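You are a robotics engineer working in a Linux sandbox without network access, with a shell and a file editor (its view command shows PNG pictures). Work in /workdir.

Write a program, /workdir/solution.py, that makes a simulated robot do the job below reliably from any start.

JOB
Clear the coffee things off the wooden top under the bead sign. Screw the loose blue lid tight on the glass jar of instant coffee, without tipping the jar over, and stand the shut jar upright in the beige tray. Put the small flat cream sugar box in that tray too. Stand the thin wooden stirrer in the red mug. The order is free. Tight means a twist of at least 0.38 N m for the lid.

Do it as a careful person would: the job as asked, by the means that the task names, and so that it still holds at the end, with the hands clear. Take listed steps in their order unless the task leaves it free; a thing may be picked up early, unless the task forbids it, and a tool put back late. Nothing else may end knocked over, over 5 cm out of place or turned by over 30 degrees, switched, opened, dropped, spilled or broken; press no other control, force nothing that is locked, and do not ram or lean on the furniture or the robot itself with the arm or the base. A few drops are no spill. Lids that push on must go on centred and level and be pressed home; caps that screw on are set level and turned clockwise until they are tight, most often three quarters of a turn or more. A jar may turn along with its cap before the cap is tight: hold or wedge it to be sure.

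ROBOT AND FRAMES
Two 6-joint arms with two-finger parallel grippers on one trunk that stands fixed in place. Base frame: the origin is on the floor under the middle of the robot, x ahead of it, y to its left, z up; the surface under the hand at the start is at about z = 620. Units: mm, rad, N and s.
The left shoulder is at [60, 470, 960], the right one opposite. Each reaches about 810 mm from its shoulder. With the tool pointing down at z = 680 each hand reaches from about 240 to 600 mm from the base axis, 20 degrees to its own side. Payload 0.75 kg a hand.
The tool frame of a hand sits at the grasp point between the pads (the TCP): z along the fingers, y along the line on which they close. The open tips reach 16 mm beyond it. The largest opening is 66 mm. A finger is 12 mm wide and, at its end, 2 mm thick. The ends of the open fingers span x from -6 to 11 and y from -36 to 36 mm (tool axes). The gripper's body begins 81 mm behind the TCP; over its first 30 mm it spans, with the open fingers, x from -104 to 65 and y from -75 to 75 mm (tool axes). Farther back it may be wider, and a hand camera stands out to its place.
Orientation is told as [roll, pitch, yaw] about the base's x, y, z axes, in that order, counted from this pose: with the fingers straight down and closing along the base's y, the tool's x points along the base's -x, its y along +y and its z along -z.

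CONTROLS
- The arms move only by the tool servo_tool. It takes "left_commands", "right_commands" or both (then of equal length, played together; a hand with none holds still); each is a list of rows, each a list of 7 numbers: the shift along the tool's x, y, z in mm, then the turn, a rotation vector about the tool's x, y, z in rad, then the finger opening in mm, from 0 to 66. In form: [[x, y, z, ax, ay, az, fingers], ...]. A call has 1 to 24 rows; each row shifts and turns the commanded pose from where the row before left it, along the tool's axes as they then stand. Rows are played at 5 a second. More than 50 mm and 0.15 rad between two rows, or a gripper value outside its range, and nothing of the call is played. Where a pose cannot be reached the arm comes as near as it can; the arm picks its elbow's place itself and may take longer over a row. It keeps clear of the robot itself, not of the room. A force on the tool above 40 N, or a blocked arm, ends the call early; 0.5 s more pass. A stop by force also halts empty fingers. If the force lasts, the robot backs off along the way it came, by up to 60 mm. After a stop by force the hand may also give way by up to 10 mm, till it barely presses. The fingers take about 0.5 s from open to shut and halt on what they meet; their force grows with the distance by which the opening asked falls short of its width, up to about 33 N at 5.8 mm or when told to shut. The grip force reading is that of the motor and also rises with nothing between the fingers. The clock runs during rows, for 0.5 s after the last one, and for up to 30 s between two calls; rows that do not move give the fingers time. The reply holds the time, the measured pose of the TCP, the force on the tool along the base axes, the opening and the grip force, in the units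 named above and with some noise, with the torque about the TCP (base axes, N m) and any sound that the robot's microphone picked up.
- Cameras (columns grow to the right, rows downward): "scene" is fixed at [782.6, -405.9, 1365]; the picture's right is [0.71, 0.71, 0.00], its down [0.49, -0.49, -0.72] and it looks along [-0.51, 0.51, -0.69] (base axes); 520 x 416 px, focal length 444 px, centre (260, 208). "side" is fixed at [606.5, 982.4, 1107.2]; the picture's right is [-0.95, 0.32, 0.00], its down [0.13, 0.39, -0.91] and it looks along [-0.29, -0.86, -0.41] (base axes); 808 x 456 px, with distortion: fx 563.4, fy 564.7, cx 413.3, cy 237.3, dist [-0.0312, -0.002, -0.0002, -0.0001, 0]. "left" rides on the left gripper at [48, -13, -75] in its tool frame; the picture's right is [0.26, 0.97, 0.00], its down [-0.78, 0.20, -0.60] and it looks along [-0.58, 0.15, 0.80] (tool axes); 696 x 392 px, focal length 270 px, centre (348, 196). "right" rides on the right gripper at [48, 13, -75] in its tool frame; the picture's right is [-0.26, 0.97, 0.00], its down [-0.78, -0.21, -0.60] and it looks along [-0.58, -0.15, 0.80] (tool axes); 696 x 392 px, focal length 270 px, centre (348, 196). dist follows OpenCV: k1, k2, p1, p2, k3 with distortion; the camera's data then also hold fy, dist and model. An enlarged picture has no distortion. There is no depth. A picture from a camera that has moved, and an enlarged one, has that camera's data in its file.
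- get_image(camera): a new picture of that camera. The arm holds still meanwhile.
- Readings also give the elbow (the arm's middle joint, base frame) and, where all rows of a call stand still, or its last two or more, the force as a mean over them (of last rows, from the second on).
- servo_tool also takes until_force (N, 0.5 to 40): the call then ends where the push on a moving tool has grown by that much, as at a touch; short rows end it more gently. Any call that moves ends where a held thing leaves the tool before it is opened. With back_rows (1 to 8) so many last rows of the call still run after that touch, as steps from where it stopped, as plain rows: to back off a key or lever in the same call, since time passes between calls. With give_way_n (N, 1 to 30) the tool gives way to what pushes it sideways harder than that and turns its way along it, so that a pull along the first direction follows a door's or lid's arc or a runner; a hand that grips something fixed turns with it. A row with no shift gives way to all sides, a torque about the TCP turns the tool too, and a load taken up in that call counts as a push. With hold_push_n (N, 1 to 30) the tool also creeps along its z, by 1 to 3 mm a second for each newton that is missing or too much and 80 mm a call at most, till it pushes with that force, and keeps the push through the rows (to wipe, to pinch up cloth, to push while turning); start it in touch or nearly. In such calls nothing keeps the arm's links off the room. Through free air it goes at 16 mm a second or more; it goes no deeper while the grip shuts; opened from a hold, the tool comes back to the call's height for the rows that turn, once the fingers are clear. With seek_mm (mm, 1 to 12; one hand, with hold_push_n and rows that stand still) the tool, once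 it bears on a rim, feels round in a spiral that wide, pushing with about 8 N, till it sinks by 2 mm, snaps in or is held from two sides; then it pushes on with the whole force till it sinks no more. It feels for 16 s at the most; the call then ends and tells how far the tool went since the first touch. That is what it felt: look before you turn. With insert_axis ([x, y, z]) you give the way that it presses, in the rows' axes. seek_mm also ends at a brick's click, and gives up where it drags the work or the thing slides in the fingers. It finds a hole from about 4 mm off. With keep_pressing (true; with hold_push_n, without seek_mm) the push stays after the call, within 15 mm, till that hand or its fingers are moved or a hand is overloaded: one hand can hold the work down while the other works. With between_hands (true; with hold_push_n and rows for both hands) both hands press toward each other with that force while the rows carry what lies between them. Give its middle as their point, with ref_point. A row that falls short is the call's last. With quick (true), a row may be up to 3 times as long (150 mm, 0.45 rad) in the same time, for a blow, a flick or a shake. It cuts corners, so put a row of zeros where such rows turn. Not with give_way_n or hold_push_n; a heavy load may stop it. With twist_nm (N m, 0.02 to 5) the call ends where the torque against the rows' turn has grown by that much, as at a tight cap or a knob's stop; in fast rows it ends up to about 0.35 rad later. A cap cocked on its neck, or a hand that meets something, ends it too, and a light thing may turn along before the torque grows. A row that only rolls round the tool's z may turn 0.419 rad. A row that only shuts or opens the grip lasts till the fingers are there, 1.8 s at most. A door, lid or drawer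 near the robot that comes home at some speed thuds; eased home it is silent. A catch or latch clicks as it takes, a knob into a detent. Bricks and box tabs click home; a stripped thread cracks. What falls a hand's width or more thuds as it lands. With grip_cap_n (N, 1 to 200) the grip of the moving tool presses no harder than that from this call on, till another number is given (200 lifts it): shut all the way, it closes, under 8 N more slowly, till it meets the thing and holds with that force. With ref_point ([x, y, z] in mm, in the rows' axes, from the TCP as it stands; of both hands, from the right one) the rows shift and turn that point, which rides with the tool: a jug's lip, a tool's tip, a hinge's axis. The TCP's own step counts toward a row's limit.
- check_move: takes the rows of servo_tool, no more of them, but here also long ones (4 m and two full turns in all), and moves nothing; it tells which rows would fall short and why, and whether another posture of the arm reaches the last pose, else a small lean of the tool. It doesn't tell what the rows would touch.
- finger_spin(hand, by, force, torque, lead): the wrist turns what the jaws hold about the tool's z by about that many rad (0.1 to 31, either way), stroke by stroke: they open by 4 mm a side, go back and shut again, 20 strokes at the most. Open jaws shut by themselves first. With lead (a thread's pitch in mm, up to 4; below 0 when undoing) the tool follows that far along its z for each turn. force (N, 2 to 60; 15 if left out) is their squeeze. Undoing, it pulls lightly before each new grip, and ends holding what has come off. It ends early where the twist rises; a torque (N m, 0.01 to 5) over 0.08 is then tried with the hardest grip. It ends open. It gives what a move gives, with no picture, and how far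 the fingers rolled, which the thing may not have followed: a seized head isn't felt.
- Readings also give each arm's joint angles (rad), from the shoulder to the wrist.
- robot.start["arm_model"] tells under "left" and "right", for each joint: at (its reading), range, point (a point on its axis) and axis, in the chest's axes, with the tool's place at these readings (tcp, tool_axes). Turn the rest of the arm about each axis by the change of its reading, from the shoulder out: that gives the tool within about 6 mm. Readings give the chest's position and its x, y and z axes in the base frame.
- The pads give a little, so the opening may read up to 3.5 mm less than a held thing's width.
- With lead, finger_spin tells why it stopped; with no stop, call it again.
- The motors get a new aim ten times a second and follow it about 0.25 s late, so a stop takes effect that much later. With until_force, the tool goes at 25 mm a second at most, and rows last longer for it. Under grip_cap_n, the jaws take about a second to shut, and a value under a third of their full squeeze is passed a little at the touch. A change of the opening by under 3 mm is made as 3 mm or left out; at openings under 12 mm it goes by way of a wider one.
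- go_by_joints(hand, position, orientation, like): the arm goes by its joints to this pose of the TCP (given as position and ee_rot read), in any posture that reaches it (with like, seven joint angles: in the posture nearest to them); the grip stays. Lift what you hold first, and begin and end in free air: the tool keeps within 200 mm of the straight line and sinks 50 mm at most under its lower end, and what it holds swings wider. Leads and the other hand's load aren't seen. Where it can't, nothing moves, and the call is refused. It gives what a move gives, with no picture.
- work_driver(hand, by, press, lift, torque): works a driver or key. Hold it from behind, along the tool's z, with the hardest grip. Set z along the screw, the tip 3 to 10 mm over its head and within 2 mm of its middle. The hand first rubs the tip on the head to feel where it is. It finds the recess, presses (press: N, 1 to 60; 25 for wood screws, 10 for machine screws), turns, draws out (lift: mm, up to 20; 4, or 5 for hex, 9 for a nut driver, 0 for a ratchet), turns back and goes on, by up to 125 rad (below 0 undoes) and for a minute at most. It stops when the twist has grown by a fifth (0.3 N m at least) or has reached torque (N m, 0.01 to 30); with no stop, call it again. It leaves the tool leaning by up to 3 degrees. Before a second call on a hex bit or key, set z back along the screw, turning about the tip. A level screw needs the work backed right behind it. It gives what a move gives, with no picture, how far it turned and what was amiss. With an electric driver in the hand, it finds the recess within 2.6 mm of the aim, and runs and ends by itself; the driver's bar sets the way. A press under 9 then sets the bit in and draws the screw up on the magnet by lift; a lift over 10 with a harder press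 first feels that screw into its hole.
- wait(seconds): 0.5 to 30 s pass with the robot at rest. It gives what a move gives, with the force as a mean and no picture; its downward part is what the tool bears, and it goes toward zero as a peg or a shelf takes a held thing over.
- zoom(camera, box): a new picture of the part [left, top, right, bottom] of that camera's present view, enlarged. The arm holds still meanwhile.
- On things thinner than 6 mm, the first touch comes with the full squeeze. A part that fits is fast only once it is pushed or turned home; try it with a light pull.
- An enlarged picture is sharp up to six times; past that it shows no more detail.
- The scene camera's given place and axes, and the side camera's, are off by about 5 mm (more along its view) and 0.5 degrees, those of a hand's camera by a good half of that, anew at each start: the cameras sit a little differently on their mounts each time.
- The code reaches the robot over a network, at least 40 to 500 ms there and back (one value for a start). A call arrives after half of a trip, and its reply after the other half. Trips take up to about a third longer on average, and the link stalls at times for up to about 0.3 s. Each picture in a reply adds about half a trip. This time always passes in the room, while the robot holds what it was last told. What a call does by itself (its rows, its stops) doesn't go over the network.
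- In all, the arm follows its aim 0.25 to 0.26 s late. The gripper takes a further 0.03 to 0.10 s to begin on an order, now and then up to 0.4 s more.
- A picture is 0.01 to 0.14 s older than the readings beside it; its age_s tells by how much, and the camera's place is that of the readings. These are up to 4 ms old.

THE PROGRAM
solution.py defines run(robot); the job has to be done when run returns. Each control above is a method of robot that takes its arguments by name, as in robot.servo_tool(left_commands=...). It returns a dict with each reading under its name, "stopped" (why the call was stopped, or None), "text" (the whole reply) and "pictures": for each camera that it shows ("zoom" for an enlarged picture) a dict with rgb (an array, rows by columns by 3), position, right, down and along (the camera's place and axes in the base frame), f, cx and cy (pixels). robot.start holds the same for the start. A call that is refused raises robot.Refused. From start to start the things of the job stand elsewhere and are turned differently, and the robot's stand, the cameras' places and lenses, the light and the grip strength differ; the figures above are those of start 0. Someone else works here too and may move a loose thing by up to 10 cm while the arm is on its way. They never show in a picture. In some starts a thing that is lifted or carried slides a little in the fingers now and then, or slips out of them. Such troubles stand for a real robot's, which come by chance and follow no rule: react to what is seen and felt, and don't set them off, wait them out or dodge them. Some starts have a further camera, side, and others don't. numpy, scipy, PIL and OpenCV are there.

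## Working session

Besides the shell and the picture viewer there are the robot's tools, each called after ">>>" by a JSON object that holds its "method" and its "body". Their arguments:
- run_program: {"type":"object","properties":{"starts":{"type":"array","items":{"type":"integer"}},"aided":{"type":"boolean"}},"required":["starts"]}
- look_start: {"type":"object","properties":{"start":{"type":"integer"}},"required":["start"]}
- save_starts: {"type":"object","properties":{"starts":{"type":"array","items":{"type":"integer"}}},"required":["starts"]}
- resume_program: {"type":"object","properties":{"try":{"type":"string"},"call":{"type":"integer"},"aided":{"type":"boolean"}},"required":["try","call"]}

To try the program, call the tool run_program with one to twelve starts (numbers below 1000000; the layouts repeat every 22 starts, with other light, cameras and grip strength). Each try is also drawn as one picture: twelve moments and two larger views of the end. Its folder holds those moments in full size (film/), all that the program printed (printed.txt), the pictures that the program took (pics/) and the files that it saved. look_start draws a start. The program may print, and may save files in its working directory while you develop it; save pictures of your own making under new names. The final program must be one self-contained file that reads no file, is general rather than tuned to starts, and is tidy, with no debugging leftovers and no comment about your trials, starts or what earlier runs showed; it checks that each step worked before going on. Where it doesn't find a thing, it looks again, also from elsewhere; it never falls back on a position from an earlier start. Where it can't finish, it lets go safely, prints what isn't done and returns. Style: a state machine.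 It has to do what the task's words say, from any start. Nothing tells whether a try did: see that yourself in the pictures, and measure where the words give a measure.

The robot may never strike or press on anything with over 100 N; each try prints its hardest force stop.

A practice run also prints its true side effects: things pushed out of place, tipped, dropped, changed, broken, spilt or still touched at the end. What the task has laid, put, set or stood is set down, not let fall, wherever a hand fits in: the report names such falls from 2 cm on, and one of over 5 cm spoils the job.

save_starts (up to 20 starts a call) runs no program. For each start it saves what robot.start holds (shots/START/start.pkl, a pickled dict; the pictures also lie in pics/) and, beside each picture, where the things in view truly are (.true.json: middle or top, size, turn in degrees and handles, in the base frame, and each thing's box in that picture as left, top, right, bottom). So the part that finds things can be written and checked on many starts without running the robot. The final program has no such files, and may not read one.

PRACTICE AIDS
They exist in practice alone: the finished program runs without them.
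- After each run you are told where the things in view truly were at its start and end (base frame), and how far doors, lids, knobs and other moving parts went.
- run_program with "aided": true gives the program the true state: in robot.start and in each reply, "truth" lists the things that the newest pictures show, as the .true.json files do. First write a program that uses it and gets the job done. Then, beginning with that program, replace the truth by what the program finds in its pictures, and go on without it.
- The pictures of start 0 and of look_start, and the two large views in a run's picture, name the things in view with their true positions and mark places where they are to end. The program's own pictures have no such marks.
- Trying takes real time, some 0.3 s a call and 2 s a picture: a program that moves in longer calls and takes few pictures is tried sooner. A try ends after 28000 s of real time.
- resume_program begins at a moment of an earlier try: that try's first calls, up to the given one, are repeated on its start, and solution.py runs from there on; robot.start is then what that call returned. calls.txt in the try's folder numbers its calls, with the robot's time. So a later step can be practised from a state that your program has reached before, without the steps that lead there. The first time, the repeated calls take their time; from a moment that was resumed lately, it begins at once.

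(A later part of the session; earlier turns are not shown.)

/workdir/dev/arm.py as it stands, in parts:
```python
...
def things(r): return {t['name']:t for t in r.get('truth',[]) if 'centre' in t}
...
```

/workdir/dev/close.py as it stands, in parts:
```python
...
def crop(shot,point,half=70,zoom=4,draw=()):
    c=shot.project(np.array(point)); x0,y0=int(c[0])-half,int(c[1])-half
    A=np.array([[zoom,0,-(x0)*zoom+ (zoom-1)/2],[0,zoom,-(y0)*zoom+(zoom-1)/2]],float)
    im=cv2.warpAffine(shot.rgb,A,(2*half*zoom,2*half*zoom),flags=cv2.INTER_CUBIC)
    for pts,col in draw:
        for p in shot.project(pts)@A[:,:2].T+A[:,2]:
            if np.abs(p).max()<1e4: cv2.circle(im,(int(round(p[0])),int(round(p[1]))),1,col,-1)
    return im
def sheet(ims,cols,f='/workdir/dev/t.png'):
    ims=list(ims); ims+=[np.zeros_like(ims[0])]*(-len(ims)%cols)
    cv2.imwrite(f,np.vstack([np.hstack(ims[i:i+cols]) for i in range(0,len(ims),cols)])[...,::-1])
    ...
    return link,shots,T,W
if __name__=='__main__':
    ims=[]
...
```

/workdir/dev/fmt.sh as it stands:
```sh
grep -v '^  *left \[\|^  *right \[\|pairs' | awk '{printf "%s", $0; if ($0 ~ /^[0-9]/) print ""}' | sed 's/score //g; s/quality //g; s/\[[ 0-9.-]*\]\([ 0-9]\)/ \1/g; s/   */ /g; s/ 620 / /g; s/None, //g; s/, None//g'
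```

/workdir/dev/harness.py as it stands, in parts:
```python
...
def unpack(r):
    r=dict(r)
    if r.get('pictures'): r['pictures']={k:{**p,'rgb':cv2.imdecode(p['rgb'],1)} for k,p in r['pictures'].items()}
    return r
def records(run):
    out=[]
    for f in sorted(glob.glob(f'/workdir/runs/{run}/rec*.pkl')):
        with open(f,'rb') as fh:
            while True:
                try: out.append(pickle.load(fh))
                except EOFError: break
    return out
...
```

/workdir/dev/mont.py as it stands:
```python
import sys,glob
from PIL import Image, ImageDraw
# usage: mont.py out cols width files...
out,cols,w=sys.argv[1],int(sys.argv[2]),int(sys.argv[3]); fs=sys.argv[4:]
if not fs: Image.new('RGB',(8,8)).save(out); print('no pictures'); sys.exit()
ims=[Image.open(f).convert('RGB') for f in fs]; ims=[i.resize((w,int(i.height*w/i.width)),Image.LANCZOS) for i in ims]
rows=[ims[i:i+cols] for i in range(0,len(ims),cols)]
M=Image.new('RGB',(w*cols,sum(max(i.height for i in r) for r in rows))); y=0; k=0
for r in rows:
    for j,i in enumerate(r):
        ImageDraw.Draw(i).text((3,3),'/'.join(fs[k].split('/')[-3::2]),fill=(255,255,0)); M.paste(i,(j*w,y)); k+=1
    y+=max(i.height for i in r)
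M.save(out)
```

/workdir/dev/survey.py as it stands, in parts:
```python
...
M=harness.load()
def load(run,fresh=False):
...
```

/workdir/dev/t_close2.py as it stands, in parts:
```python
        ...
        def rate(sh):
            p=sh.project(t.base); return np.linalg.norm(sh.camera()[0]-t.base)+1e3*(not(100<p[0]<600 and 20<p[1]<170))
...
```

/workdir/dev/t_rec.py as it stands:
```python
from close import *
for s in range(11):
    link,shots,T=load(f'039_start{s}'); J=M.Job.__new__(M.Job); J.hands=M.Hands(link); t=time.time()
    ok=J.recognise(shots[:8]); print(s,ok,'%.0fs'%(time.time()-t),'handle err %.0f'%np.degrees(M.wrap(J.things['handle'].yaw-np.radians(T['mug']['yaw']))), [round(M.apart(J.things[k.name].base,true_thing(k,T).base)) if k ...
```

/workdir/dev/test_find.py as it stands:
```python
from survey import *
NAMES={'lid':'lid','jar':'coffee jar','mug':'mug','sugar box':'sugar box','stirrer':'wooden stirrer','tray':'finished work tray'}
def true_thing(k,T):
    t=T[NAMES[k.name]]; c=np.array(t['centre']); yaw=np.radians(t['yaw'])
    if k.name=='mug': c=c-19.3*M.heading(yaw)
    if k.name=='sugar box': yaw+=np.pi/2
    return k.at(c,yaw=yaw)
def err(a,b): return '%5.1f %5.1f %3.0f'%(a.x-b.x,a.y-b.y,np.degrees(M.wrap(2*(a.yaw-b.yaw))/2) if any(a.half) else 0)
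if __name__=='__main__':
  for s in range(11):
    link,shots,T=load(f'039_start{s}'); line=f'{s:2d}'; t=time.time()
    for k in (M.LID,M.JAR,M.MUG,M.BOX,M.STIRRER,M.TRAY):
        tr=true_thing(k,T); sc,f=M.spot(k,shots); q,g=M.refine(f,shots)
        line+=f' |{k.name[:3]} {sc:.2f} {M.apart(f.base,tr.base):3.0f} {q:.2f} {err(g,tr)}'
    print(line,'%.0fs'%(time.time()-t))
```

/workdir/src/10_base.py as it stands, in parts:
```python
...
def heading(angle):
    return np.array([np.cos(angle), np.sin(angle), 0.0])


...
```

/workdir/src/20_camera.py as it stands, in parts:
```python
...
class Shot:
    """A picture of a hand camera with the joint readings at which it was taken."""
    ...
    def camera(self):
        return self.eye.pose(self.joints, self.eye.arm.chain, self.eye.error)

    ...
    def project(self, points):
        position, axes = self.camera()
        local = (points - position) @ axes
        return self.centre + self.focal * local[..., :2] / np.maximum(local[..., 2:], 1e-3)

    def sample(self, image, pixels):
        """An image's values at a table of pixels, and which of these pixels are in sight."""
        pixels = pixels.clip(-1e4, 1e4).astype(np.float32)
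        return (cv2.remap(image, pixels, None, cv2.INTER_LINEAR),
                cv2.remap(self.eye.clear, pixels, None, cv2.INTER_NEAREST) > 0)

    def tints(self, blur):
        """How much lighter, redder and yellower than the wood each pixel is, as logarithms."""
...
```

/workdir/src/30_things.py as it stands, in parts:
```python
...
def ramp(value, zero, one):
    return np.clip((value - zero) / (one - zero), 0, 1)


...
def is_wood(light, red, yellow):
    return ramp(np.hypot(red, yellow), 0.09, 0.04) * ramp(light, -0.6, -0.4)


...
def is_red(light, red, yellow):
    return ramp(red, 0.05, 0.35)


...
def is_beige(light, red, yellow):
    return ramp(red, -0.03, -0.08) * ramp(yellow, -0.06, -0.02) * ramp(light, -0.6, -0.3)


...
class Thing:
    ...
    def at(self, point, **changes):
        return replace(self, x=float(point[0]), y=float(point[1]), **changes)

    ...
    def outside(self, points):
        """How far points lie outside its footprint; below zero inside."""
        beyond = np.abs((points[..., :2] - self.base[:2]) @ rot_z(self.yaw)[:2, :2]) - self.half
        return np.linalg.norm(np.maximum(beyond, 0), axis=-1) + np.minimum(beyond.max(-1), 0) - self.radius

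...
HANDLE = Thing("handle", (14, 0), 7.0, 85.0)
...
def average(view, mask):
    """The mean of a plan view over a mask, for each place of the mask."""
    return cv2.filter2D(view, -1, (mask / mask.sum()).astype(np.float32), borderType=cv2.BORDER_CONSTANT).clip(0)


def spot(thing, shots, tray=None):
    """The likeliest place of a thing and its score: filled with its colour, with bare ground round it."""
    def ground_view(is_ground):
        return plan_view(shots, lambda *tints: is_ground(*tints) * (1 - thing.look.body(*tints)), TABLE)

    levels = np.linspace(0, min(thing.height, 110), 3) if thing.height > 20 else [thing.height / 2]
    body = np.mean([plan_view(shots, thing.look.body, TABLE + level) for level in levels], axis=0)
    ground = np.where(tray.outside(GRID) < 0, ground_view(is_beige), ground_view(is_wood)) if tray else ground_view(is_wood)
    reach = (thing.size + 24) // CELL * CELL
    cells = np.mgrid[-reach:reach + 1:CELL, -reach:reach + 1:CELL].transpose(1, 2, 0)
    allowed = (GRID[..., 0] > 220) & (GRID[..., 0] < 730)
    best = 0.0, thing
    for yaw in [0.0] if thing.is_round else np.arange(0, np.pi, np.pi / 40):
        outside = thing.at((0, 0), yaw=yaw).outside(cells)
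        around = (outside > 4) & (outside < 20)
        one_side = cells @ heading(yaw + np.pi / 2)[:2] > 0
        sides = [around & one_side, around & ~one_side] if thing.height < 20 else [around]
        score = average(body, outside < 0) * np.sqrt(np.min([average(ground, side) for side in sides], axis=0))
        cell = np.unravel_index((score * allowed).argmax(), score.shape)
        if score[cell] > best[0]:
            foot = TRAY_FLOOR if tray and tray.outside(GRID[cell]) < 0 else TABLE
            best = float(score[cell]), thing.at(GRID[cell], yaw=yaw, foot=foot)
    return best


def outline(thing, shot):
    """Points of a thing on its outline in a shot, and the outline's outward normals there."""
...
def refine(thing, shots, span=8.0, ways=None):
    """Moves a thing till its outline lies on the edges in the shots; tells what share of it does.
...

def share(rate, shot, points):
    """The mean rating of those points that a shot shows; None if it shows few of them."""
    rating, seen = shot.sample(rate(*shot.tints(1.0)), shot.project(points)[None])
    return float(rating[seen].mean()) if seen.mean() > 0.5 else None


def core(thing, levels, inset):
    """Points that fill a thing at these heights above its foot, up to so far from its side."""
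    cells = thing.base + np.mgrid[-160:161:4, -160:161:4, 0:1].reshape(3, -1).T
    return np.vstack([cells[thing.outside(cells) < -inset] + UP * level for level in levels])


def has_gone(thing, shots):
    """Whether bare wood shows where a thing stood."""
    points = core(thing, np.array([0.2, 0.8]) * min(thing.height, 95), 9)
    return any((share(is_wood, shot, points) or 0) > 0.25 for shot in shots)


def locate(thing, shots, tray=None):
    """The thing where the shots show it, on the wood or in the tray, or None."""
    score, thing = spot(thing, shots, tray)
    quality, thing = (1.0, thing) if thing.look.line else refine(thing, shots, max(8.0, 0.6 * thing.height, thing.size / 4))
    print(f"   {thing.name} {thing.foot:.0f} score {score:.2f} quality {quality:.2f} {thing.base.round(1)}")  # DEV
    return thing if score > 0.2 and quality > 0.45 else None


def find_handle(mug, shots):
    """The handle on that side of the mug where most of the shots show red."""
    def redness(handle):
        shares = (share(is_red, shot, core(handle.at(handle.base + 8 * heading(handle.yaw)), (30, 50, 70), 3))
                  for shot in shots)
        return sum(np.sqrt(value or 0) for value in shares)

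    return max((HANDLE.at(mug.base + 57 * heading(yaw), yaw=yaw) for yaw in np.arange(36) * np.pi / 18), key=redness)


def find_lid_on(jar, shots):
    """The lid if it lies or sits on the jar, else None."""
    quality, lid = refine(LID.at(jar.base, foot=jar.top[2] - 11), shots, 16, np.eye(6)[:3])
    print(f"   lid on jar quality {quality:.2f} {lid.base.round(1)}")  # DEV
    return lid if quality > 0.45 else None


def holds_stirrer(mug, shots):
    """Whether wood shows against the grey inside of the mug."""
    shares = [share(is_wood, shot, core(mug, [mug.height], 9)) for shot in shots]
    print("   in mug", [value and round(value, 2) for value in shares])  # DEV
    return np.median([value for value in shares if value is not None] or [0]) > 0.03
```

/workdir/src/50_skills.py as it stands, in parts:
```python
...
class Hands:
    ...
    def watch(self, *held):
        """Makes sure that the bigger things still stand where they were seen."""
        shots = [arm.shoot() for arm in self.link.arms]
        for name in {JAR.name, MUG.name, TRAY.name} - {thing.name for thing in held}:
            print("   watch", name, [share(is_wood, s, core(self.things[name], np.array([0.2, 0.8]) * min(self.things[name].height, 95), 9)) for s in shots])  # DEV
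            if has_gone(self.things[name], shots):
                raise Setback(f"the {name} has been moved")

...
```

View /workdir/dev/t.png

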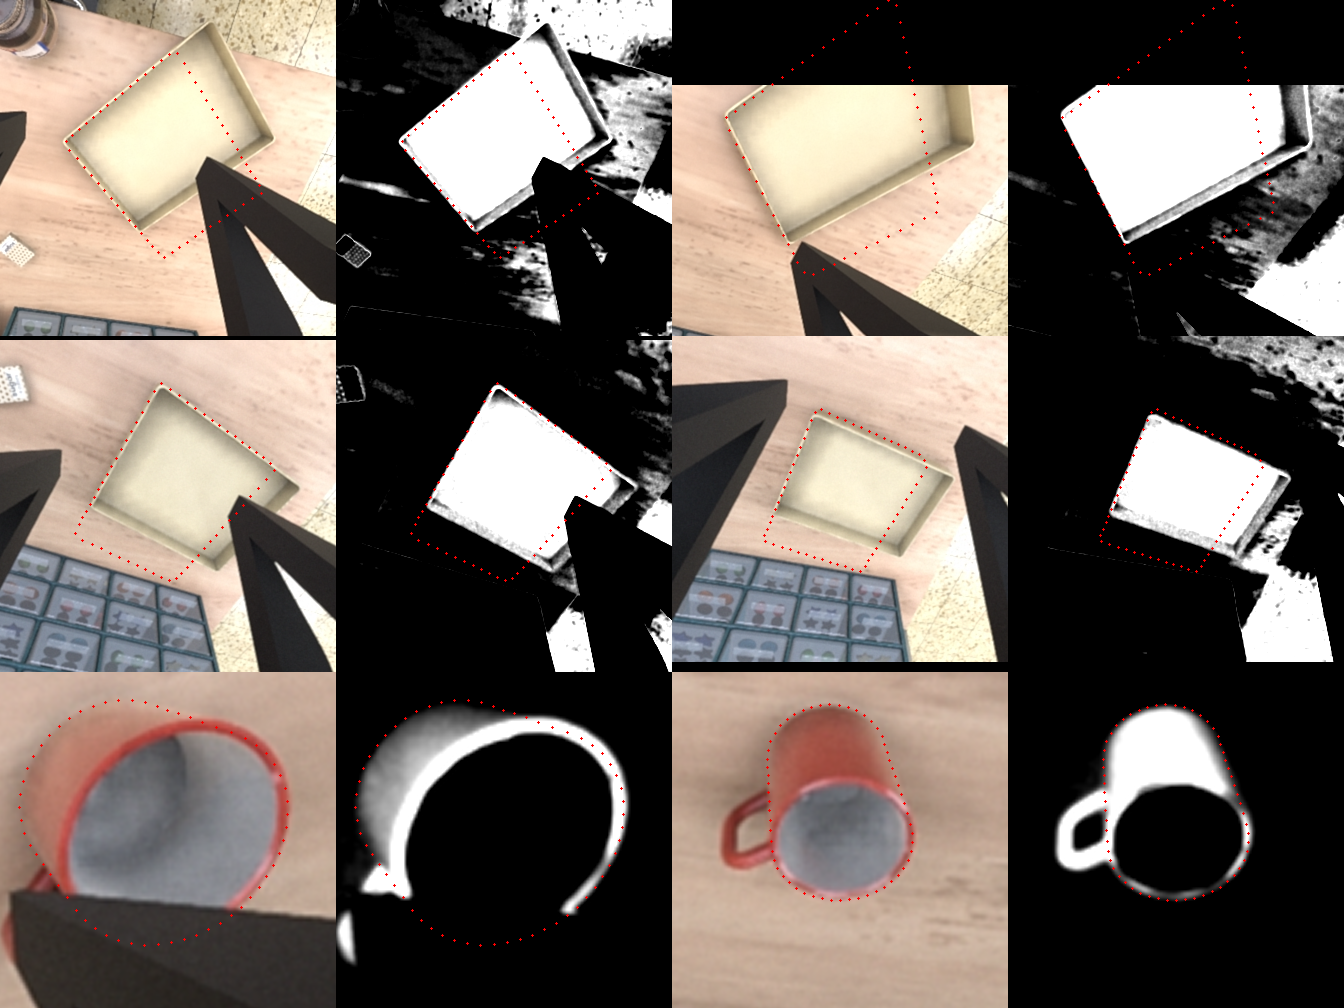

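```bash
cd /workdir/dev; cat > t_tray.py <<'EOF'
from close import *
def tin(shots,pts):
    out=[]
    for sh in shots:
        if sh.eye.arm.side!='left': continue
        v,seen=sh.sample(np.dstack(sh.tints(1.0)),sh.project(pts)[None]); out.append(v[seen])
    return np.vstack(out)
for s in range(11):
    link,shots,T=load(f'039_start{s}'); k=M.TRAY
    q,t=M.refine(true_thing(k,T),shots,12)
    G=M.GRID.reshape(-1,2); P=np.c_[G,np.full(len(G),660.)]; o=t.outside(P)
    a=tin(shots,P[o<-4]); P[:,2]=620; w=tin(shots,P[(o>45)&(o<90)&(P[:,0]>330)&(P[:,0]<700)&(P[:,1]<560)&(P[:,1]>250)])
    f=lambda a:' '.join('%s[%5.2f %5.2f %5.2f]'%(n,*np.percentile(v,[4,50,96])) for n,v in zip(('l','r','y','y-r'),(*a.T,a[:,2]-a[:,1])))
    print(s,'%.2f'%q,'tray',f(a),' wood',f(w))
EOF
python3 t_tray.py
```

```text
0 0.72 tray l[-0.42  0.06  0.19] r[-0.17 -0.10 -0.06] y[-0.02  0.01  0.10] y-r[ 0.10  0.12  0.17]  wood l[-0.09  0.02  0.11] r[-0.04 -0.01  0.02] y[-0.02  0.00  0.01] y-r[-0.01  0.01  0.04]
1 0.78 tray l[-0.37  0.08  0.19] r[-0.11 -0.10 -0.05] y[-0.02  0.01  0.11] y-r[ 0.09  0.11  0.17]  wood l[-0.06  0.04  0.13] r[-0.04 -0.01  0.02] y[-0.01  0.01  0.02] y-r[-0.00  0.02  0.04]
2 0.74 tray l[-0.37  0.06  0.27] r[-0.12 -0.09 -0.06] y[-0.01  0.02  0.11] y-r[ 0.10  0.12  0.18]  wood l[-0.13  0.05  0.22] r[-0.11 -0.02  0.00] y[-0.02  0.00  0.05] y-r[-0.00  0.02  0.14]
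3 0.61 tray l[-0.37  0.04  0.21] r[-0.10 -0.09 -0.06] y[-0.00  0.03  0.10] y-r[ 0.10  0.12  0.17]  wood l[-0.06  0.07  0.17] r[-0.04 -0.01  0.01] y[-0.02 -0.00  0.01] y-r[-0.01  0.01  0.03]
4 0.77 tray l[-0.39  0.04  0.21] r[-0.10 -0.09 -0.06] y[-0.01  0.02  0.10] y-r[ 0.09  0.11  0.17]  wood l[-0.12  0.05  0.20] r[-0.12 -0.02  0.00] y[-0.05 -0.00  0.06] y-r[-0.01  0.01  0.14]
5 0.66 tray l[-0.34  0.05  0.17] r[-0.10 -0.09 -0.07] y[ 0.01  0.03  0.09] y-r[ 0.11  0.12  0.15]  wood l[-0.02  0.11  0.22] r[-0.13 -0.02 -0.00] y[-0.05 -0.01  0.01] y-r[-0.01  0.01  0.09]
6 0.80 tray l[-0.36  0.09  0.21] r[-0.12 -0.10 -0.07] y[-0.00  0.02  0.10] y-r[ 0.11  0.12  0.17]  wood l[-0.03  0.08  0.19] r[-0.08 -0.02 -0.00] y[-0.03 -0.00  0.01] y-r[ 0.00  0.02  0.05]
7 0.74 tray l[-0.38  0.07  0.21] r[-0.10 -0.09 -0.06] y[-0.01  0.02  0.10] y-r[ 0.09  0.11  0.16]  wood l[-0.05  0.05  0.15] r[-0.04 -0.01  0.02] y[-0.02  0.00  0.01] y-r[-0.01  0.01  0.03]
8 0.79 tray l[-0.37  0.08  0.25] r[-0.10 -0.09 -0.06] y[-0.01  0.02  0.10] y-r[ 0.08  0.11  0.16]  wood l[-0.05  0.08  0.20] r[-0.03 -0.01  0.02] y[-0.02  0.00  0.01] y-r[-0.01  0.01  0.02]
9 0.85 tray l[-0.33  0.10  0.28] r[-0.10 -0.09 -0.06] y[-0.00  0.02  0.10] y-r[ 0.10  0.11  0.17]  wood l[-0.03  0.10  0.25] r[-0.03 -0.01  0.01] y[-0.03 -0.01  0.01] y-r[-0.01  0.00  0.02]
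10 0.71 tray l[-0.38  0.06  0.18] r[-0.09 -0.07 -0.04] y[-0.01  0.02  0.10] y-r[ 0.08  0.10  0.14]  wood l[-0.07  0.06  0.16] r[-0.07  0.01  0.03] y[-0.02 -0.00  0.03] y-r[-0.03 -0.01  0.10]
```

```bash
cd /workdir; python3 - <<'EOF'
s=open('src/30_things.py').read()
s=s.replace("return ramp(red, -0.03, -0.08) * ramp(yellow, -0.06, -0.02) * ramp(light, -0.6, -0.3)","return ramp(yellow - red, 0.04, 0.09) * ramp(light, -0.8, -0.5)")
s=s.replace("return ramp(np.hypot(red, yellow), 0.09, 0.04) * ramp(light, -0.6, -0.4)","return ramp(np.hypot(red, yellow), 0.09, 0.04) * ramp(yellow - red, 0.09, 0.05) * ramp(light, -0.6, -0.4)")
s=s.replace('''def share(rate, shot, points):
    """The mean rating of those points that a shot shows; None if it shows few of them."""
    rating, seen = shot.sample(rate(*shot.tints(1.0)), shot.project(points)[None])
    return float(rating[seen].mean()) if seen.mean() > 0.5 else None
''','''def shares(rate, shots, points):
    """For each shot that shows most of the points, their mean rating."""
    samples = (shot.sample(rate(*shot.tints(1.0)), shot.project(points)[None]) for shot in shots)
    return [float(rating[seen].mean()) for rating, seen in samples if seen.mean() > 0.5]
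''')
s=s.replace("return any((share(is_wood, shot, points) or 0) > 0.25 for shot in shots)","return max(shares(is_wood, shots, points), default=0) > 0.25")
a=s.index('def find_handle('); b=s.index('def find_lid_on(')
s=s[:a]+'''def find_handle(mug, shots):
    """The handle, where the shots show the most red beside the mug."""
    yaws = np.arange(36) * np.pi / 18
    points = np.array([[mug.base + out * heading(yaw) + UP * level for out in (56, 64, 72) for level in range(20, 80, 6)]
                       for yaw in yaws])
    redness = np.zeros(len(yaws))
    for shot in shots:
        red = is_red(*shot.tints(1.0))
        cv2.fillConvexPoly(red, shot.project(outline(replace(mug, radius=43), shot)[0]).round().astype(np.int32), 0)
        rating, seen = shot.sample(red, shot.project(points))
        redness += (rating * seen).mean(1)
    return HANDLE.at(mug.base + 57 * heading(yaws[redness.argmax()]), yaw=yaws[redness.argmax()])


'''+s[b:]
a=s.index('def holds_stirrer(')
s=s[:a]+'''def holds_stirrer(mug, shots):
    """Whether the stirrer shows against the grey inside of the mug."""
    straw = shares(is_straw, shots, core(mug, [mug.height], 9))
    print("   in mug", np.round(straw, 2))  # DEV
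    return np.median(straw or [0]) > 0.03
'''
open('src/30_things.py','w').write(s)
s=open('src/50_skills.py').read()
s=s.replace('''[share(is_wood, s, core(self.things[name], np.array([0.2, 0.8]) * min(self.things[name].height, 95), 9)) for s in shots])  # DEV''','''np.round(shares(is_wood, shots, core(self.things[name], np.array([0.2, 0.8]) * min(self.things[name].height, 95), 9)), 2), end="")  # DEV''')
open('src/50_skills.py','w').write(s)
EOF
cd dev; python3 t_rec.py | bash fmt.sh
```

```text
 tray 0.69 0.49 jar 0.53 1.00 mug 0.47 0.74 lid on jar 0.08 lid 0.72 0.84 in mug stirrer 0.88 0.96 sugar box 0.82 0.99 0 True 3s handle err 2 [1, 2, 2, 3, 2, 40]
 tray 0.71 0.94 jar 0.61 1.00 mug 0.56 0.85 lid on jar 0.19 lid 0.69 0.89 in mug stirrer 0.93 1.00 sugar box 0.88 0.99 1 True 3s handle err 1 [4, 5, 3, 5, 2, 8]
 tray 0.69 0.93 jar 0.64 1.00 mug 0.52 0.79 lid on jar 0.08 lid 0.80 0.94 in mug stirrer 0.92 1.00 sugar box 0.75 0.97 2 True 3s handle err 2 [5, 5, 8, 4, 6, 4]
 tray 0.70 0.52 jar 0.64 1.00 mug 0.55 0.84 lid on jar 0.00 lid 0.65 0.79 in mug stirrer 0.88 1.00 sugar box 0.86 1.00 3 True 3s handle err -4 [4, 4, 6, 2, 7, 46]
 tray 0.69 0.92 jar 0.66 1.00 mug 0.55 0.82 lid on jar 0.01 lid 0.79 0.95 in mug stirrer 0.96 1.00 sugar box 0.84 0.99 4 True 3s handle err 2 [2, 4, 6, 2, 3, 2]
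 tray 0.72 0.49 jar 0.57 1.00 mug 0.43 0.84 lid on jar 0.09 lid 0.75 0.97 in mug stirrer 0.81 0.89 sugar box 0.80 0.97 5 True 3s handle err 0 [6, 6, 11, 10, 6, 54]
 tray 0.73 0.98 jar 0.64 1.00 mug 0.49 0.76 lid on jar 0.03 lid 0.77 0.94 in mug stirrer 0.94 1.00 sugar box 0.93 0.98 6 True 3s handle err -4 [6, 11, 4, 7, 7, 5]
 tray 0.70 0.95 jar 0.55 1.00 mug 0.42 0.85 lid on jar 0.09 lid 0.67 0.83 in mug stirrer 0.72 1.00 sugar box 0.81 0.97 7 True 3s handle err 4 [5, 2, 3, 5, 5, 5]
 tray 0.72 0.88 jar 0.66 1.00 mug 0.43 0.86 lid on jar 0.11 lid 0.74 0.93 in mug stirrer 0.92 1.00 sugar box 0.79 1.00 8 True 3s handle err -3 [7, 6, 9, 7, 8, 6]
 tray 0.70 1.00 jar 0.52 1.00 mug 0.44 0.85 lid on jar 0.03 lid 0.81 0.95 in mug stirrer 0.94 1.00 sugar box 0.71 0.90 9 True 3s handle err -1 [6, 4, 5, 6, 7, 4]
 tray 0.75 0.95 jar 0.62 1.00 mug 0.58 0.88 lid on jar 0.02 lid 0.80 1.00 in mug stirrer 0.91 1.00 sugar box 0.71 0.88 10 True 3s handle err 0 [3, 9, 8, 5, 5, 3]
```

```bash
cd /workdir; python3 - <<'EOF'
s=open('src/30_things.py').read()
s=s.replace("        score = average(body, outside < 0) * np.sqrt(np.min([average(ground, side) for side in sides], axis=0))\n","        bare = np.min([average(ground, side) for side in sides], axis=0)\n        score = average(body, outside < 0) * bare ** (0.5 if thing.size < 100 else 0.15)\n")
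s=s.replace("score > 0.2 and quality > 0.45","score > 0.2 and quality > 0.55")
open('src/30_things.py','w').write(s)
EOF
cd dev; python3 t_rec.py | bash fmt.sh | sed 's/jar.*sugar box//'
```

```text
 tray 0.88 0.90  0.82 0.99 0 True 3s handle err 2 [1, 2, 2, 3, 2, 3]
 tray 0.89 0.94  0.88 0.99 1 True 3s handle err 1 [4, 5, 3, 5, 2, 8]
 tray 0.89 0.93  0.75 0.97 2 True 3s handle err 2 [5, 5, 8, 4, 6, 4]
 tray 0.88 0.97  0.86 1.00 3 True 3s handle err -4 [4, 4, 6, 2, 7, 4]
 tray 0.89 0.92  0.84 0.99 4 True 3s handle err 2 [2, 4, 6, 2, 3, 2]
 tray 0.90 0.95  0.80 0.97 5 True 3s handle err 0 [6, 6, 11, 10, 6, 12]
 tray 0.90 0.98  0.93 0.98 6 True 3s handle err -4 [6, 11, 4, 7, 7, 5]
 tray 0.88 0.95  0.81 0.97 7 True 4s handle err 4 [5, 2, 3, 5, 5, 5]
 tray 0.89 0.88  0.79 1.00 8 True 4s handle err -3 [7, 6, 9, 7, 8, 6]
 tray 0.89 1.00  0.71 0.90 9 True 4s handle err -1 [6, 4, 5, 6, 7, 4]
 tray 0.89 0.95  0.71 0.88 10 True 4s handle err 0 [3, 9, 8, 5, 5, 3]
```

>>> {"method": "run_program", "body": {"starts": [2], "aided": true}}

```text
start 2: the program ran to its end; ended at 1012 s after 670 calls; force stops 0; side effects: none; picture: runs/041_start2/film.png
truly, at the start (base frame, mm): coffee jar middle [358.0, 73.0, 701.0], turned 113.0 degrees; wooden stirrer middle [415.0, -317.0, 622.0], turned 93.0 degrees; staff mug0 top [574.0, -128.0, 626.0], turned -92.0 degrees; finished work tray top [454.0, 354.0, 622.0], turned -40.0 degrees; sugar box middle [516.0, 97.0, 626.0], turned 170.0 degrees; lid middle [360.0, -90.0, 633.0], turned -90.0 degrees; mug middle [573.0, -147.0, 668.0], turned -92.0 degrees; finished work tray middle [454.0, 354.0, 640.0], turned -40.0 degrees; button middle [836.0, 311.0, 853.0], turned 131.0 degrees; round bead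 middle [837.0, 375.0, 860.0], turned -122.0 degrees; button middle [836.0, 277.0, 853.0], turned -105.0 degrees; round bead middle [837.0, 408.0, 860.0], turned 114.0 degrees; star charm middle [835.0, 215.0, 853.0], turned 148.0 degrees; round bead middle [836.0, 311.0, 787.0], turned 63.0 degrees; round bead middle [837.0, 278.0, 787.0], turned -173.0 degrees; star charm middle [837.0, 179.0, 853.0], turned -88.0 degrees
truly, at the end (base frame, mm): coffee jar middle [373.0, 113.0, 701.0], turned 118.0 degrees; wooden stirrer middle [427.0, -314.0, 622.0], turned 95.0 degrees; staff mug0 top [574.0, -128.0, 626.0], turned -92.0 degrees; finished work tray top [453.0, 350.0, 622.0], turned -40.0 degrees; sugar box middle [494.0, 317.0, 630.0], turned -135.0 degrees; finished work tray middle [453.0, 350.0, 640.0], turned -40.0 degrees; mug middle [573.0, -147.0, 668.0], turned -92.0 degrees
truly, parts that move: second top second small parts cabinet drawer slides from 0 (shut) to 125 (open) mm: 0 at the start, 0 to 0 on the way, 0 at the end; second top third small parts cabinet drawer slides from 0 (shut) to 125 (open) mm: 0 at the start, 0 to 0 on the way, 0 at the end; top plan chest drawer slides from 0 (shut) to 613 (open) mm: 0 at the start, 0 to 0 on the way, 0 at the end; top left small parts cabinet drawer slides from 0 (shut) to 125 (open) mm: 0 at the start, 0 to 0 on the way, 0 at the end; capsule machine crank turns from 0 (shut) to 1110 (open) degrees: 0 at the start, 0 to 0 on the way, 0 at the end; second plan chest drawer slides from 0 (shut) to 613 (open) mm: -0 at the start, -0 to -0 on the way, -0 at the end; third plan chest drawer slides from 0 (shut) to 613 (open) mm: 0 at the start, 0 to 0 on the way, 0 at the end; third second small parts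 cabinet drawer slides from 0 (shut) to 125 (open) mm: 0 at the start, 0 to 0 on the way, 0 at the end
t 0.000 0.000
   at grasp [ 0.74  0.52  1.44  0.   -0.  ] [-15.5 -10.4  15.5]
   width 9.2 14.4
Setback: go_by_joints was refused: it found no way there; nothing moved.
   set down [1.05 1.8  1.36 0.   0.  ] [-12.8  -7.4  14.5]
   tray 620 score 0.85 quality 0.94 [457.2 350.5 620. ]
   jar 620 score 0.59 quality 1.00 [378. 109. 620.]
   mug 620 score 0.52 quality 0.83 [ 582.5 -128.2  620. ]
   lid on jar quality 0.00 [393.4 113.4 788. ]
   lid 620 score 0.72 quality 0.91 [312.2   6.7 620. ]
   in mug [0. 0. 0. 0.]
   stirrer 620 score 0.93 quality 1.00 [ 430.4 -315.1  620. ]
   sugar box 622 score 0.91 quality 1.00 [498.  317.7 622. ]
STEP 886.1 stirrer_to_mug 24.0 Transfer [ 426.57 -263.25  626.5    -0.35    1.13] right stirrer 300 [ 591.01 -126.5   746.15    1.1    -0.38]
   watch mug [0.]   watch tray [0.]   watch jar [0.]   look stirrer q 1.00 d [-0.4  1.1  0. ] tilt 0.000 0.000
   at grasp [ 0.08 -0.32  1.28 -0.    0.  ] [-13.7 -10.4  12.8]
   width 9.2 13.9
Setback: go_by_joints was refused: it found no way there; nothing moved.
   set down [ 0.43  1.43  1.17  0.   -0.  ] [-11.3  -9.8  13.1]
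   tray 620 score 0.85 quality 0.94 [457.2 350.3 620. ]
   jar 620 score 0.59 quality 1.00 [378. 109. 620.]
   mug 620 score 0.52 quality 0.81 [ 582.5 -128.2  620. ]
   lid on jar quality 0.00 [393.1 112.6 790.7]
   lid 620 score 0.73 quality 0.96 [312.2   6.9 620. ]
   in mug [0. 0. 0. 0.]
   stirrer 620 score 0.96 quality 0.99 [ 431.5 -314.3  620. ]
   sugar box 622 score 0.92 quality 1.00 [498.  317.7 622. ]
STEP 949.0 stirrer_to_mug 24.0 Transfer [ 427.5  -262.46  626.5    -0.35    1.13] right stirrer 300 [ 591.01 -126.5   746.15    1.1    -0.38]
   watch mug [0.]   watch tray [0.]   watch jar [0.]   look stirrer q 1.00 d [-0.2  1.3  0. ] tilt 0.000 0.000
   at grasp [-0.31  0.77  1.57  0.   -0.  ] [-11.6  -9.7  10.8]
   width 9.2 14.2
Setback: go_by_joints was refused: it found no way there; nothing moved.
   set down [1.02 1.65 1.29 0.   0.  ] [-13.6  -7.5  13.6]
   tray 620 score 0.85 quality 0.94 [457.  350.5 620. ]
   jar 620 score 0.61 quality 1.00 [378. 109. 620.]
   mug 620 score 0.52 quality 0.82 [ 582.5 -128.2  620. ]
   lid on jar quality 0.00 [393.7 113.4 791. ]
   lid 620 score 0.72 quality 0.92 [312.2   7.1 620. ]
   in mug [0. 0. 0. 0.]
   stirrer 620 score 0.91 quality 0.99 [ 433.1 -314.7  620. ]
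   sugar box 622 score 0.91 quality 1.00 [498.  317.8 622. ]
Not done: screw the lid tight; stand the jar in the tray; stand the stirrer in the mug.
```

```bash
cd /workdir; cat > dev/log.sh <<'EOF'
#!/bin/bash
# log.sh run [from] [lines]: the printed log without the survey lines
grep -v 'score\|lid on jar\|in mug' /workdir/runs/$1/printed.txt | sed 's/watch [a-z]* \[[0 .]*\]//g; s/ tilt 0.000 0.000//; s/  */ /g' | tail -n +${2:-1} | head -${3:-60} | cut -c1-220
EOF
chmod +x dev/log.sh; dev/log.sh 041_start2 1 50; ls runs/041_start2/pics | wc -l
```

```text
STEP 56.0 box_to_tray 24.0 Transfer [520.38 97.5 629.5 0.35 -0.55] left sugar box 85 [501.33 318.72 631.5 0.35 -0.38]
 watch tray [0.01] look sugar box q 0.96 d [0. 0. 0.]
 at grasp [-0.13 -0.91 0.63 0. 0. ] [-15.1 11.6 10.4]
 width 40.9 5.9
 watch tray [0.01] set down [ 3.23 -1.14 1.86 0.01 0. ] [-7.7 3.2 14.4]
STEP 112.4 lid_to_jar 24.0 Transfer [363. 70. 772. 0. 0.] left jar 18 [380. 110. 772. 0. 0.]
 watch tray [0.02] watch jar [0.1 0. ] look jar q 0.63 d [-0.5 3.9 0. ]
 entry 0.35833333333333334 [-0.5 -0.3 0. ]
 at grasp [ 0.45 0.26 0.82 -0. 0. ] [-11.8 14. 3. ]
 width 57.4 22.9
 watch tray [0.01] set down [-0.74 0.45 1.26 -0. 0. ] [-9.6 11.7 8.4]
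STEP 166.5 lid_to_jar 24.0 Transfer [365.13 -90.04 634.5 0. 0. ] right lid 18 [305. 5. 634.5 0. -1.14]
 look lid q 1.00 d [-0.8 -0.4 0. ]
 entry 0.5333333333333333 [ 0.2 -0.3 0. ]
 at grasp [-0.06 -0.95 -1.32 -0. -0. ] [-12.7 -13.2 8.4]
 width 64.6 23.4
 set down [ 0.88 1.18 -0.56 0.01 0. ] [ -9.6 -16.9 8.9]
STEP 220.5 lid_to_jar 24.0 Capping [306.69 5.96 634.5 0. 1.14]
 watch tray [0.01] watch jar [0.02 0. ] look lid q 1.00 d [-0.4 -0.5 0. ]
 entry 0.5666666666666667 [-0.5 0. 0. ]
 at grasp [-0.53 -0.13 0.48 0. 0. ] [-9.6 17.8 8.3]
 width 64.4 23.2
 look jar q 0.16 d [11.9 2.8 0. ]
Setback: the jar is not where it was expected.
 set down [ 0.36 -0.59 0.77 0. -0. ] [-7.6 15.9 11. ]
STEP 292.8 lid_to_jar 24.0 Capping [307.09 6.71 634.5 0. 1.14]
 watch tray [0.01] watch jar [0.04 0. ] look lid q 1.00 d [-0.5 -0.7 0. ]
 entry 0.5916666666666667 [-1. 0.2 0. ]
 at grasp [-0.9 0.42 -0.65 0. -0. ] [-9.9 18.4 7.8]
 width 64.3 23.2
 look jar q 0.15 d [11.5 2.3 0. ]
Setback: the jar is not where it was expected.
 set down [ 1.04 -1.73 -0.62 0.01 -0. ] [-5.8 13.8 9.9]
STEP 367.1 lid_to_jar 24.0 Capping [308.31 5.96 634.5 0. 1.14]
 watch tray [0.01] watch jar [0.06 0. ] look lid q 1.00 d [-0.3 -0.5 0. ]
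 entry 0.5508474576271186 [-0.8 0.3 0. ]
 at grasp [-0.15 -0.58 -0.24 0.01 -0. ] [-9.9 17.7 8.2]
 width 64.1 22.9
 look jar q 0.15 d [11.6 2.4 0. ]
Setback: the jar is not where it was expected.
 set down [ 1.14 -0.57 -0.14 0. -0.01] [-7.6 16.1 10.6]
STEP 437.6 lid_to_jar 24.0 Capping [309.57 6.36 634.5 0. 1.14]
 watch jar [0.05 0. ] look lid q 1.00 d [-0.1 -0.3 0. ]
 entry 0.55 [-1. -0.2 0. ]
 at grasp [-0.6 -0.44 -0.15 -0. 0. ] [-9.4 17.5 8. ]
 width 63.7 22.9
 look jar q 0.17 d [11.9 2.8 0. ]
Setback: the jar is not where it was expected.
 set down [ 0.16 -1.27 -0.13 0. -0.01] [-8.7 17.1 9.8]
STEP 514.1 lid_to_jar 24.0 Capping [310.09 5.96 634.5 0. 1.14]
416
```

```bash
cd /workdir; cat > dev/calls.py <<'EOF'
import sys; sys.path.insert(0,'/workdir/dev')
import harness, numpy as np
run,a,b=sys.argv[1],float(sys.argv[2]),float(sys.argv[3]); t=0
for i,(n,kw,r) in enumerate(harness.records(run)):
    if isinstance(r,dict) and 'time_s' in r: t=r['time_s']
    if a<=t<=b:
        side=kw.get('camera') or kw.get('hand') or next((k[:-9] for k in kw if k.endswith('_commands')),'left')
        if n=='get_image' or isinstance(r,str): print(i,t,n,side,r if isinstance(r,str) else '')
        else: print(i,t,n[:5],side,len(kw.get(side+'_commands',[])),r[side+'_position'],r[side+'_force'],r[side+'_grip_width'],(r['stopped'] or '')[:100])
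EOF
python3 dev/calls.py 041_start2 220 262 | grep get_image
```

```text
154 223.4 get_image left 
155 223.4 get_image right 
157 225.9 get_image left 
160 228.9 get_image left 
166 241.5 get_image left 
168 244.0 get_image left 
```

```bash
cd /workdir; R=runs/041_start2/pics; python3 dev/mont.py dev/t.png 2 696 $R/157_left.png $R/160_left.png $R/166_left.png $R/168_left.png
```

```text
Traceback (most recent call last):
  File "/workdir/dev/mont.py", line 6, in <module>
    ims=[Image.open(f).convert('RGB') for f in fs]; ims=[i.resize((w,int(i.height*w/i.width)),Image.LANCZOS) for i in ims]
         ~~~~~~~~~~^^^
FileNotFoundError: [Errno 2] No such file or directory: 'runs/041_start2/pics/157_left.png'
```

View /workdir/dev/t.png

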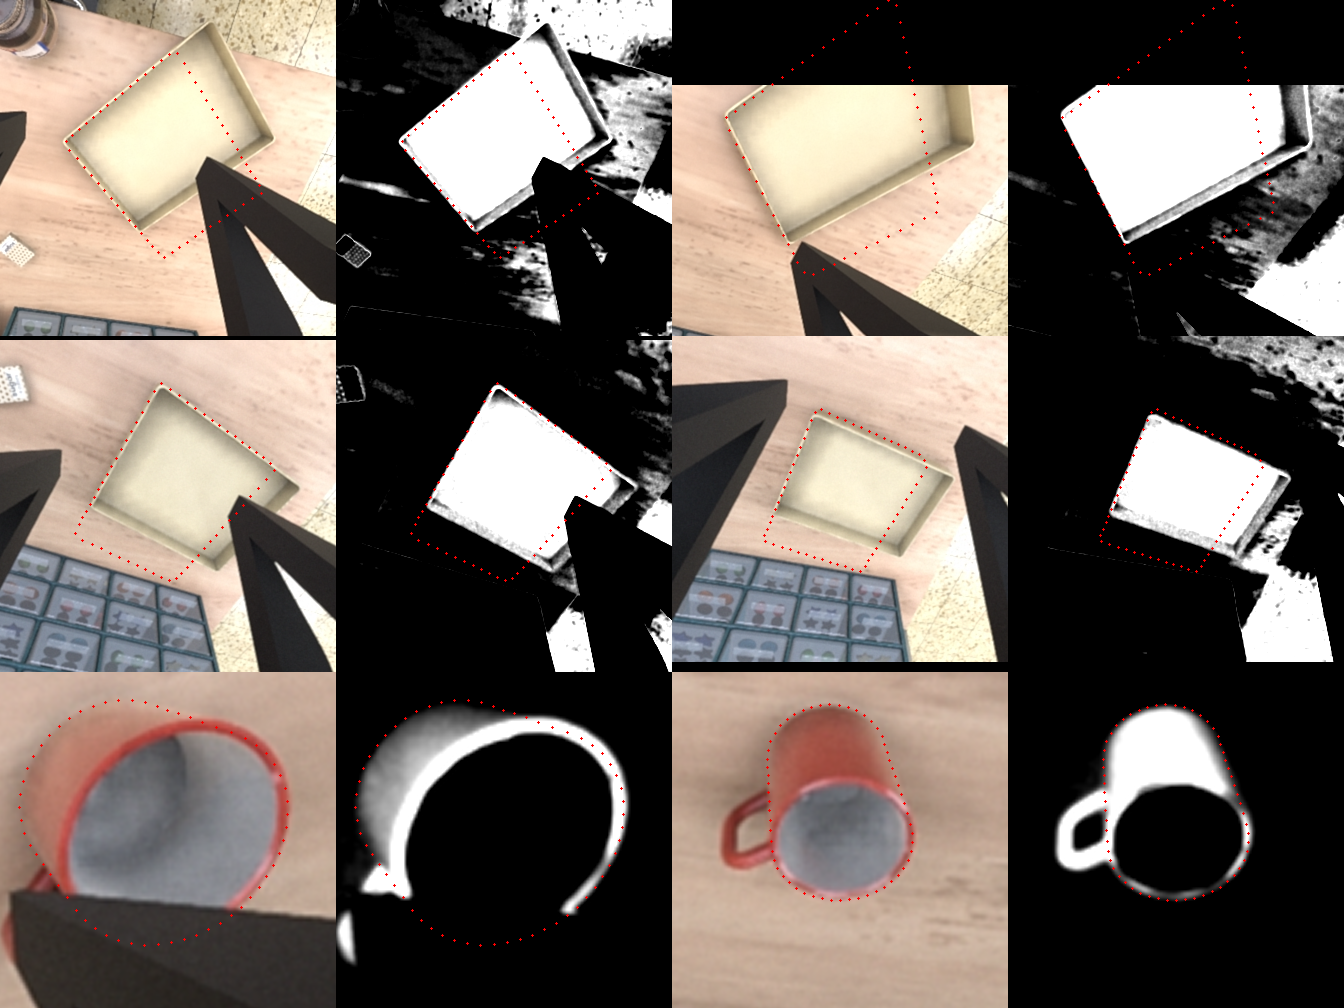

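```bash
cd /workdir/dev; cat > rec.py <<'EOF'
from close import *
from test_find import NAMES
class Run:
    def __init__(s,run):
        s.link,s.survey,_=load(run); s.rec=harness.records(run)
    def at(s,i):
        while not(isinstance(s.rec[i][2],dict) and 'left_position' in s.rec[i][2]): i-=1
        s.link.reply=s.rec[i][2]
    def shot(s,i):
        s.at(i); c=s.rec[i][1]['camera']; return M.Shot(getattr(s.link,c).eye,harness.unpack(s.rec[i][2])['pictures'][c])
    def shots(s,a,b):
        out=[]; t=0
        for i,(n,kw,r) in enumerate(s.rec):
            if isinstance(r,dict) and 'time_s' in r: t=r['time_s']
            if n=='get_image' and a<=t<=b: out.append(s.shot(i)); out[-1].i=i
        return out
    def truth(s,i):
        T={}
        for n,kw,r in s.rec[:i+1]:
            if isinstance(r,dict):
                for t in r.get('truth') or []:
                    if 'centre' in t: T[t['name']]=t
        return T
def full(shot,draw=()):
    im=shot.rgb.copy()
    for pts,col in draw:
        for p in shot.project(pts):
            if np.abs(p).max()<1e4: cv2.circle(im,(int(round(p[0])),int(round(p[1]))),1,col,-1)
    cv2.putText(im,str(getattr(shot,'i','')),(3,385),0,.5,(255,255,0)); return im
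if __name__=='__main__':
    import sys
    R=Run(sys.argv[1]); S=R.shots(float(sys.argv[2]),float(sys.argv[3])); print([s.i for s in S]); k=float(sys.argv[4]) if sys.argv[4:] else 1
    sheet([cv2.resize(full(s),None,fx=k,fy=k,interpolation=cv2.INTER_AREA) for s in S],int(2/k))
EOF
rm -f t.png; python3 rec.py 041_start2 225 245 | tail -1
```

```text
[157, 160, 166, 168]
```

View /workdir/dev/t.png

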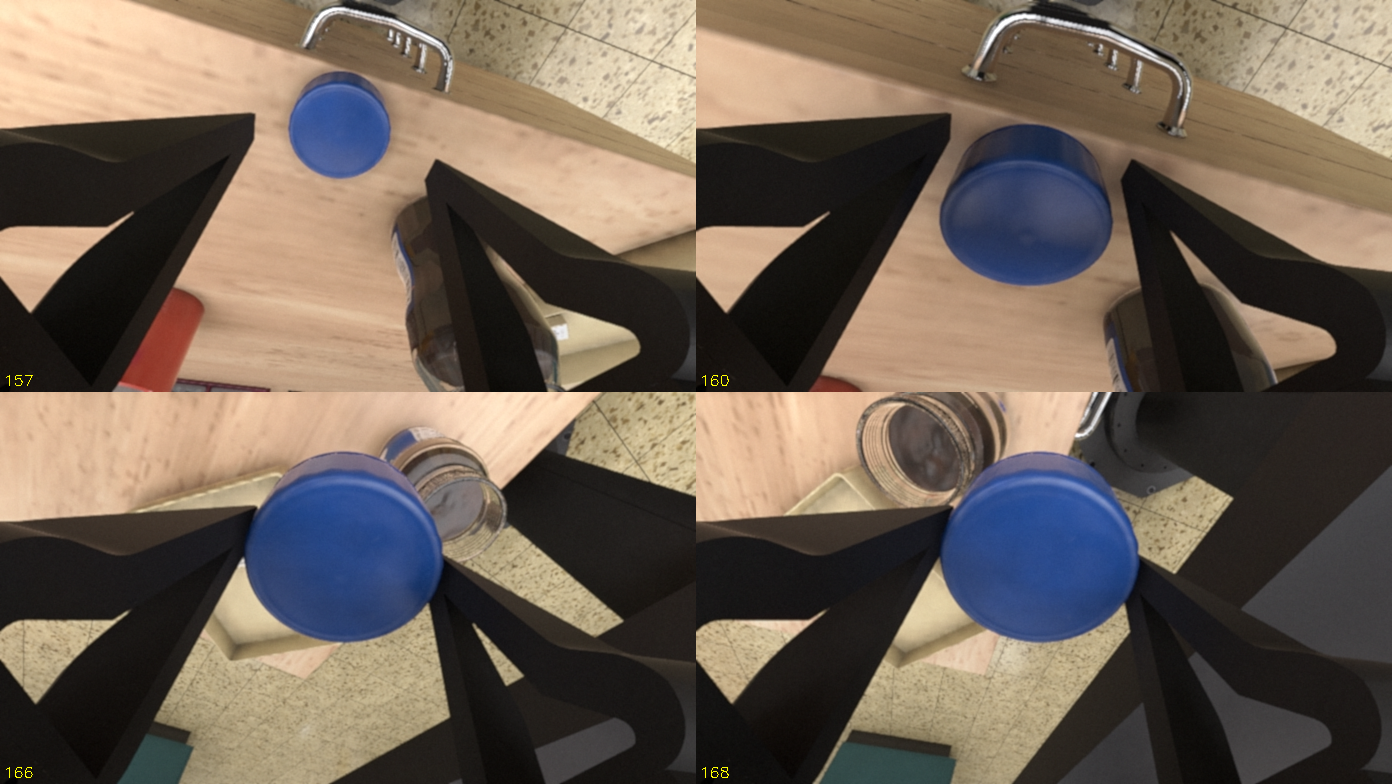

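```bash
cd /workdir/dev; cat > t1.py <<'EOF'
from rec import *
R=Run('041_start2'); j=M.JAR.at([378,113]); ims=[]
for i in (166,168):
    sh=R.shot(i); q,g=M.refine(j,[sh],6); print(i,q,g.base,sh.camera()[0])
    ims.append(crop(sh,j.top,half=70,zoom=4,draw=[(M.outline(g,sh)[0][::4],(0,255,0))]))
sheet(ims,2)
EOF
rm -f t.png; python3 t1.py
```

```text
166 0.24761904761904763 [384.6 112.4 620. ] [475.86  96.83 946.63]
168 0.4536082474226804 [376.4 113.  620. ] [317.33  55.96 948.82]
```

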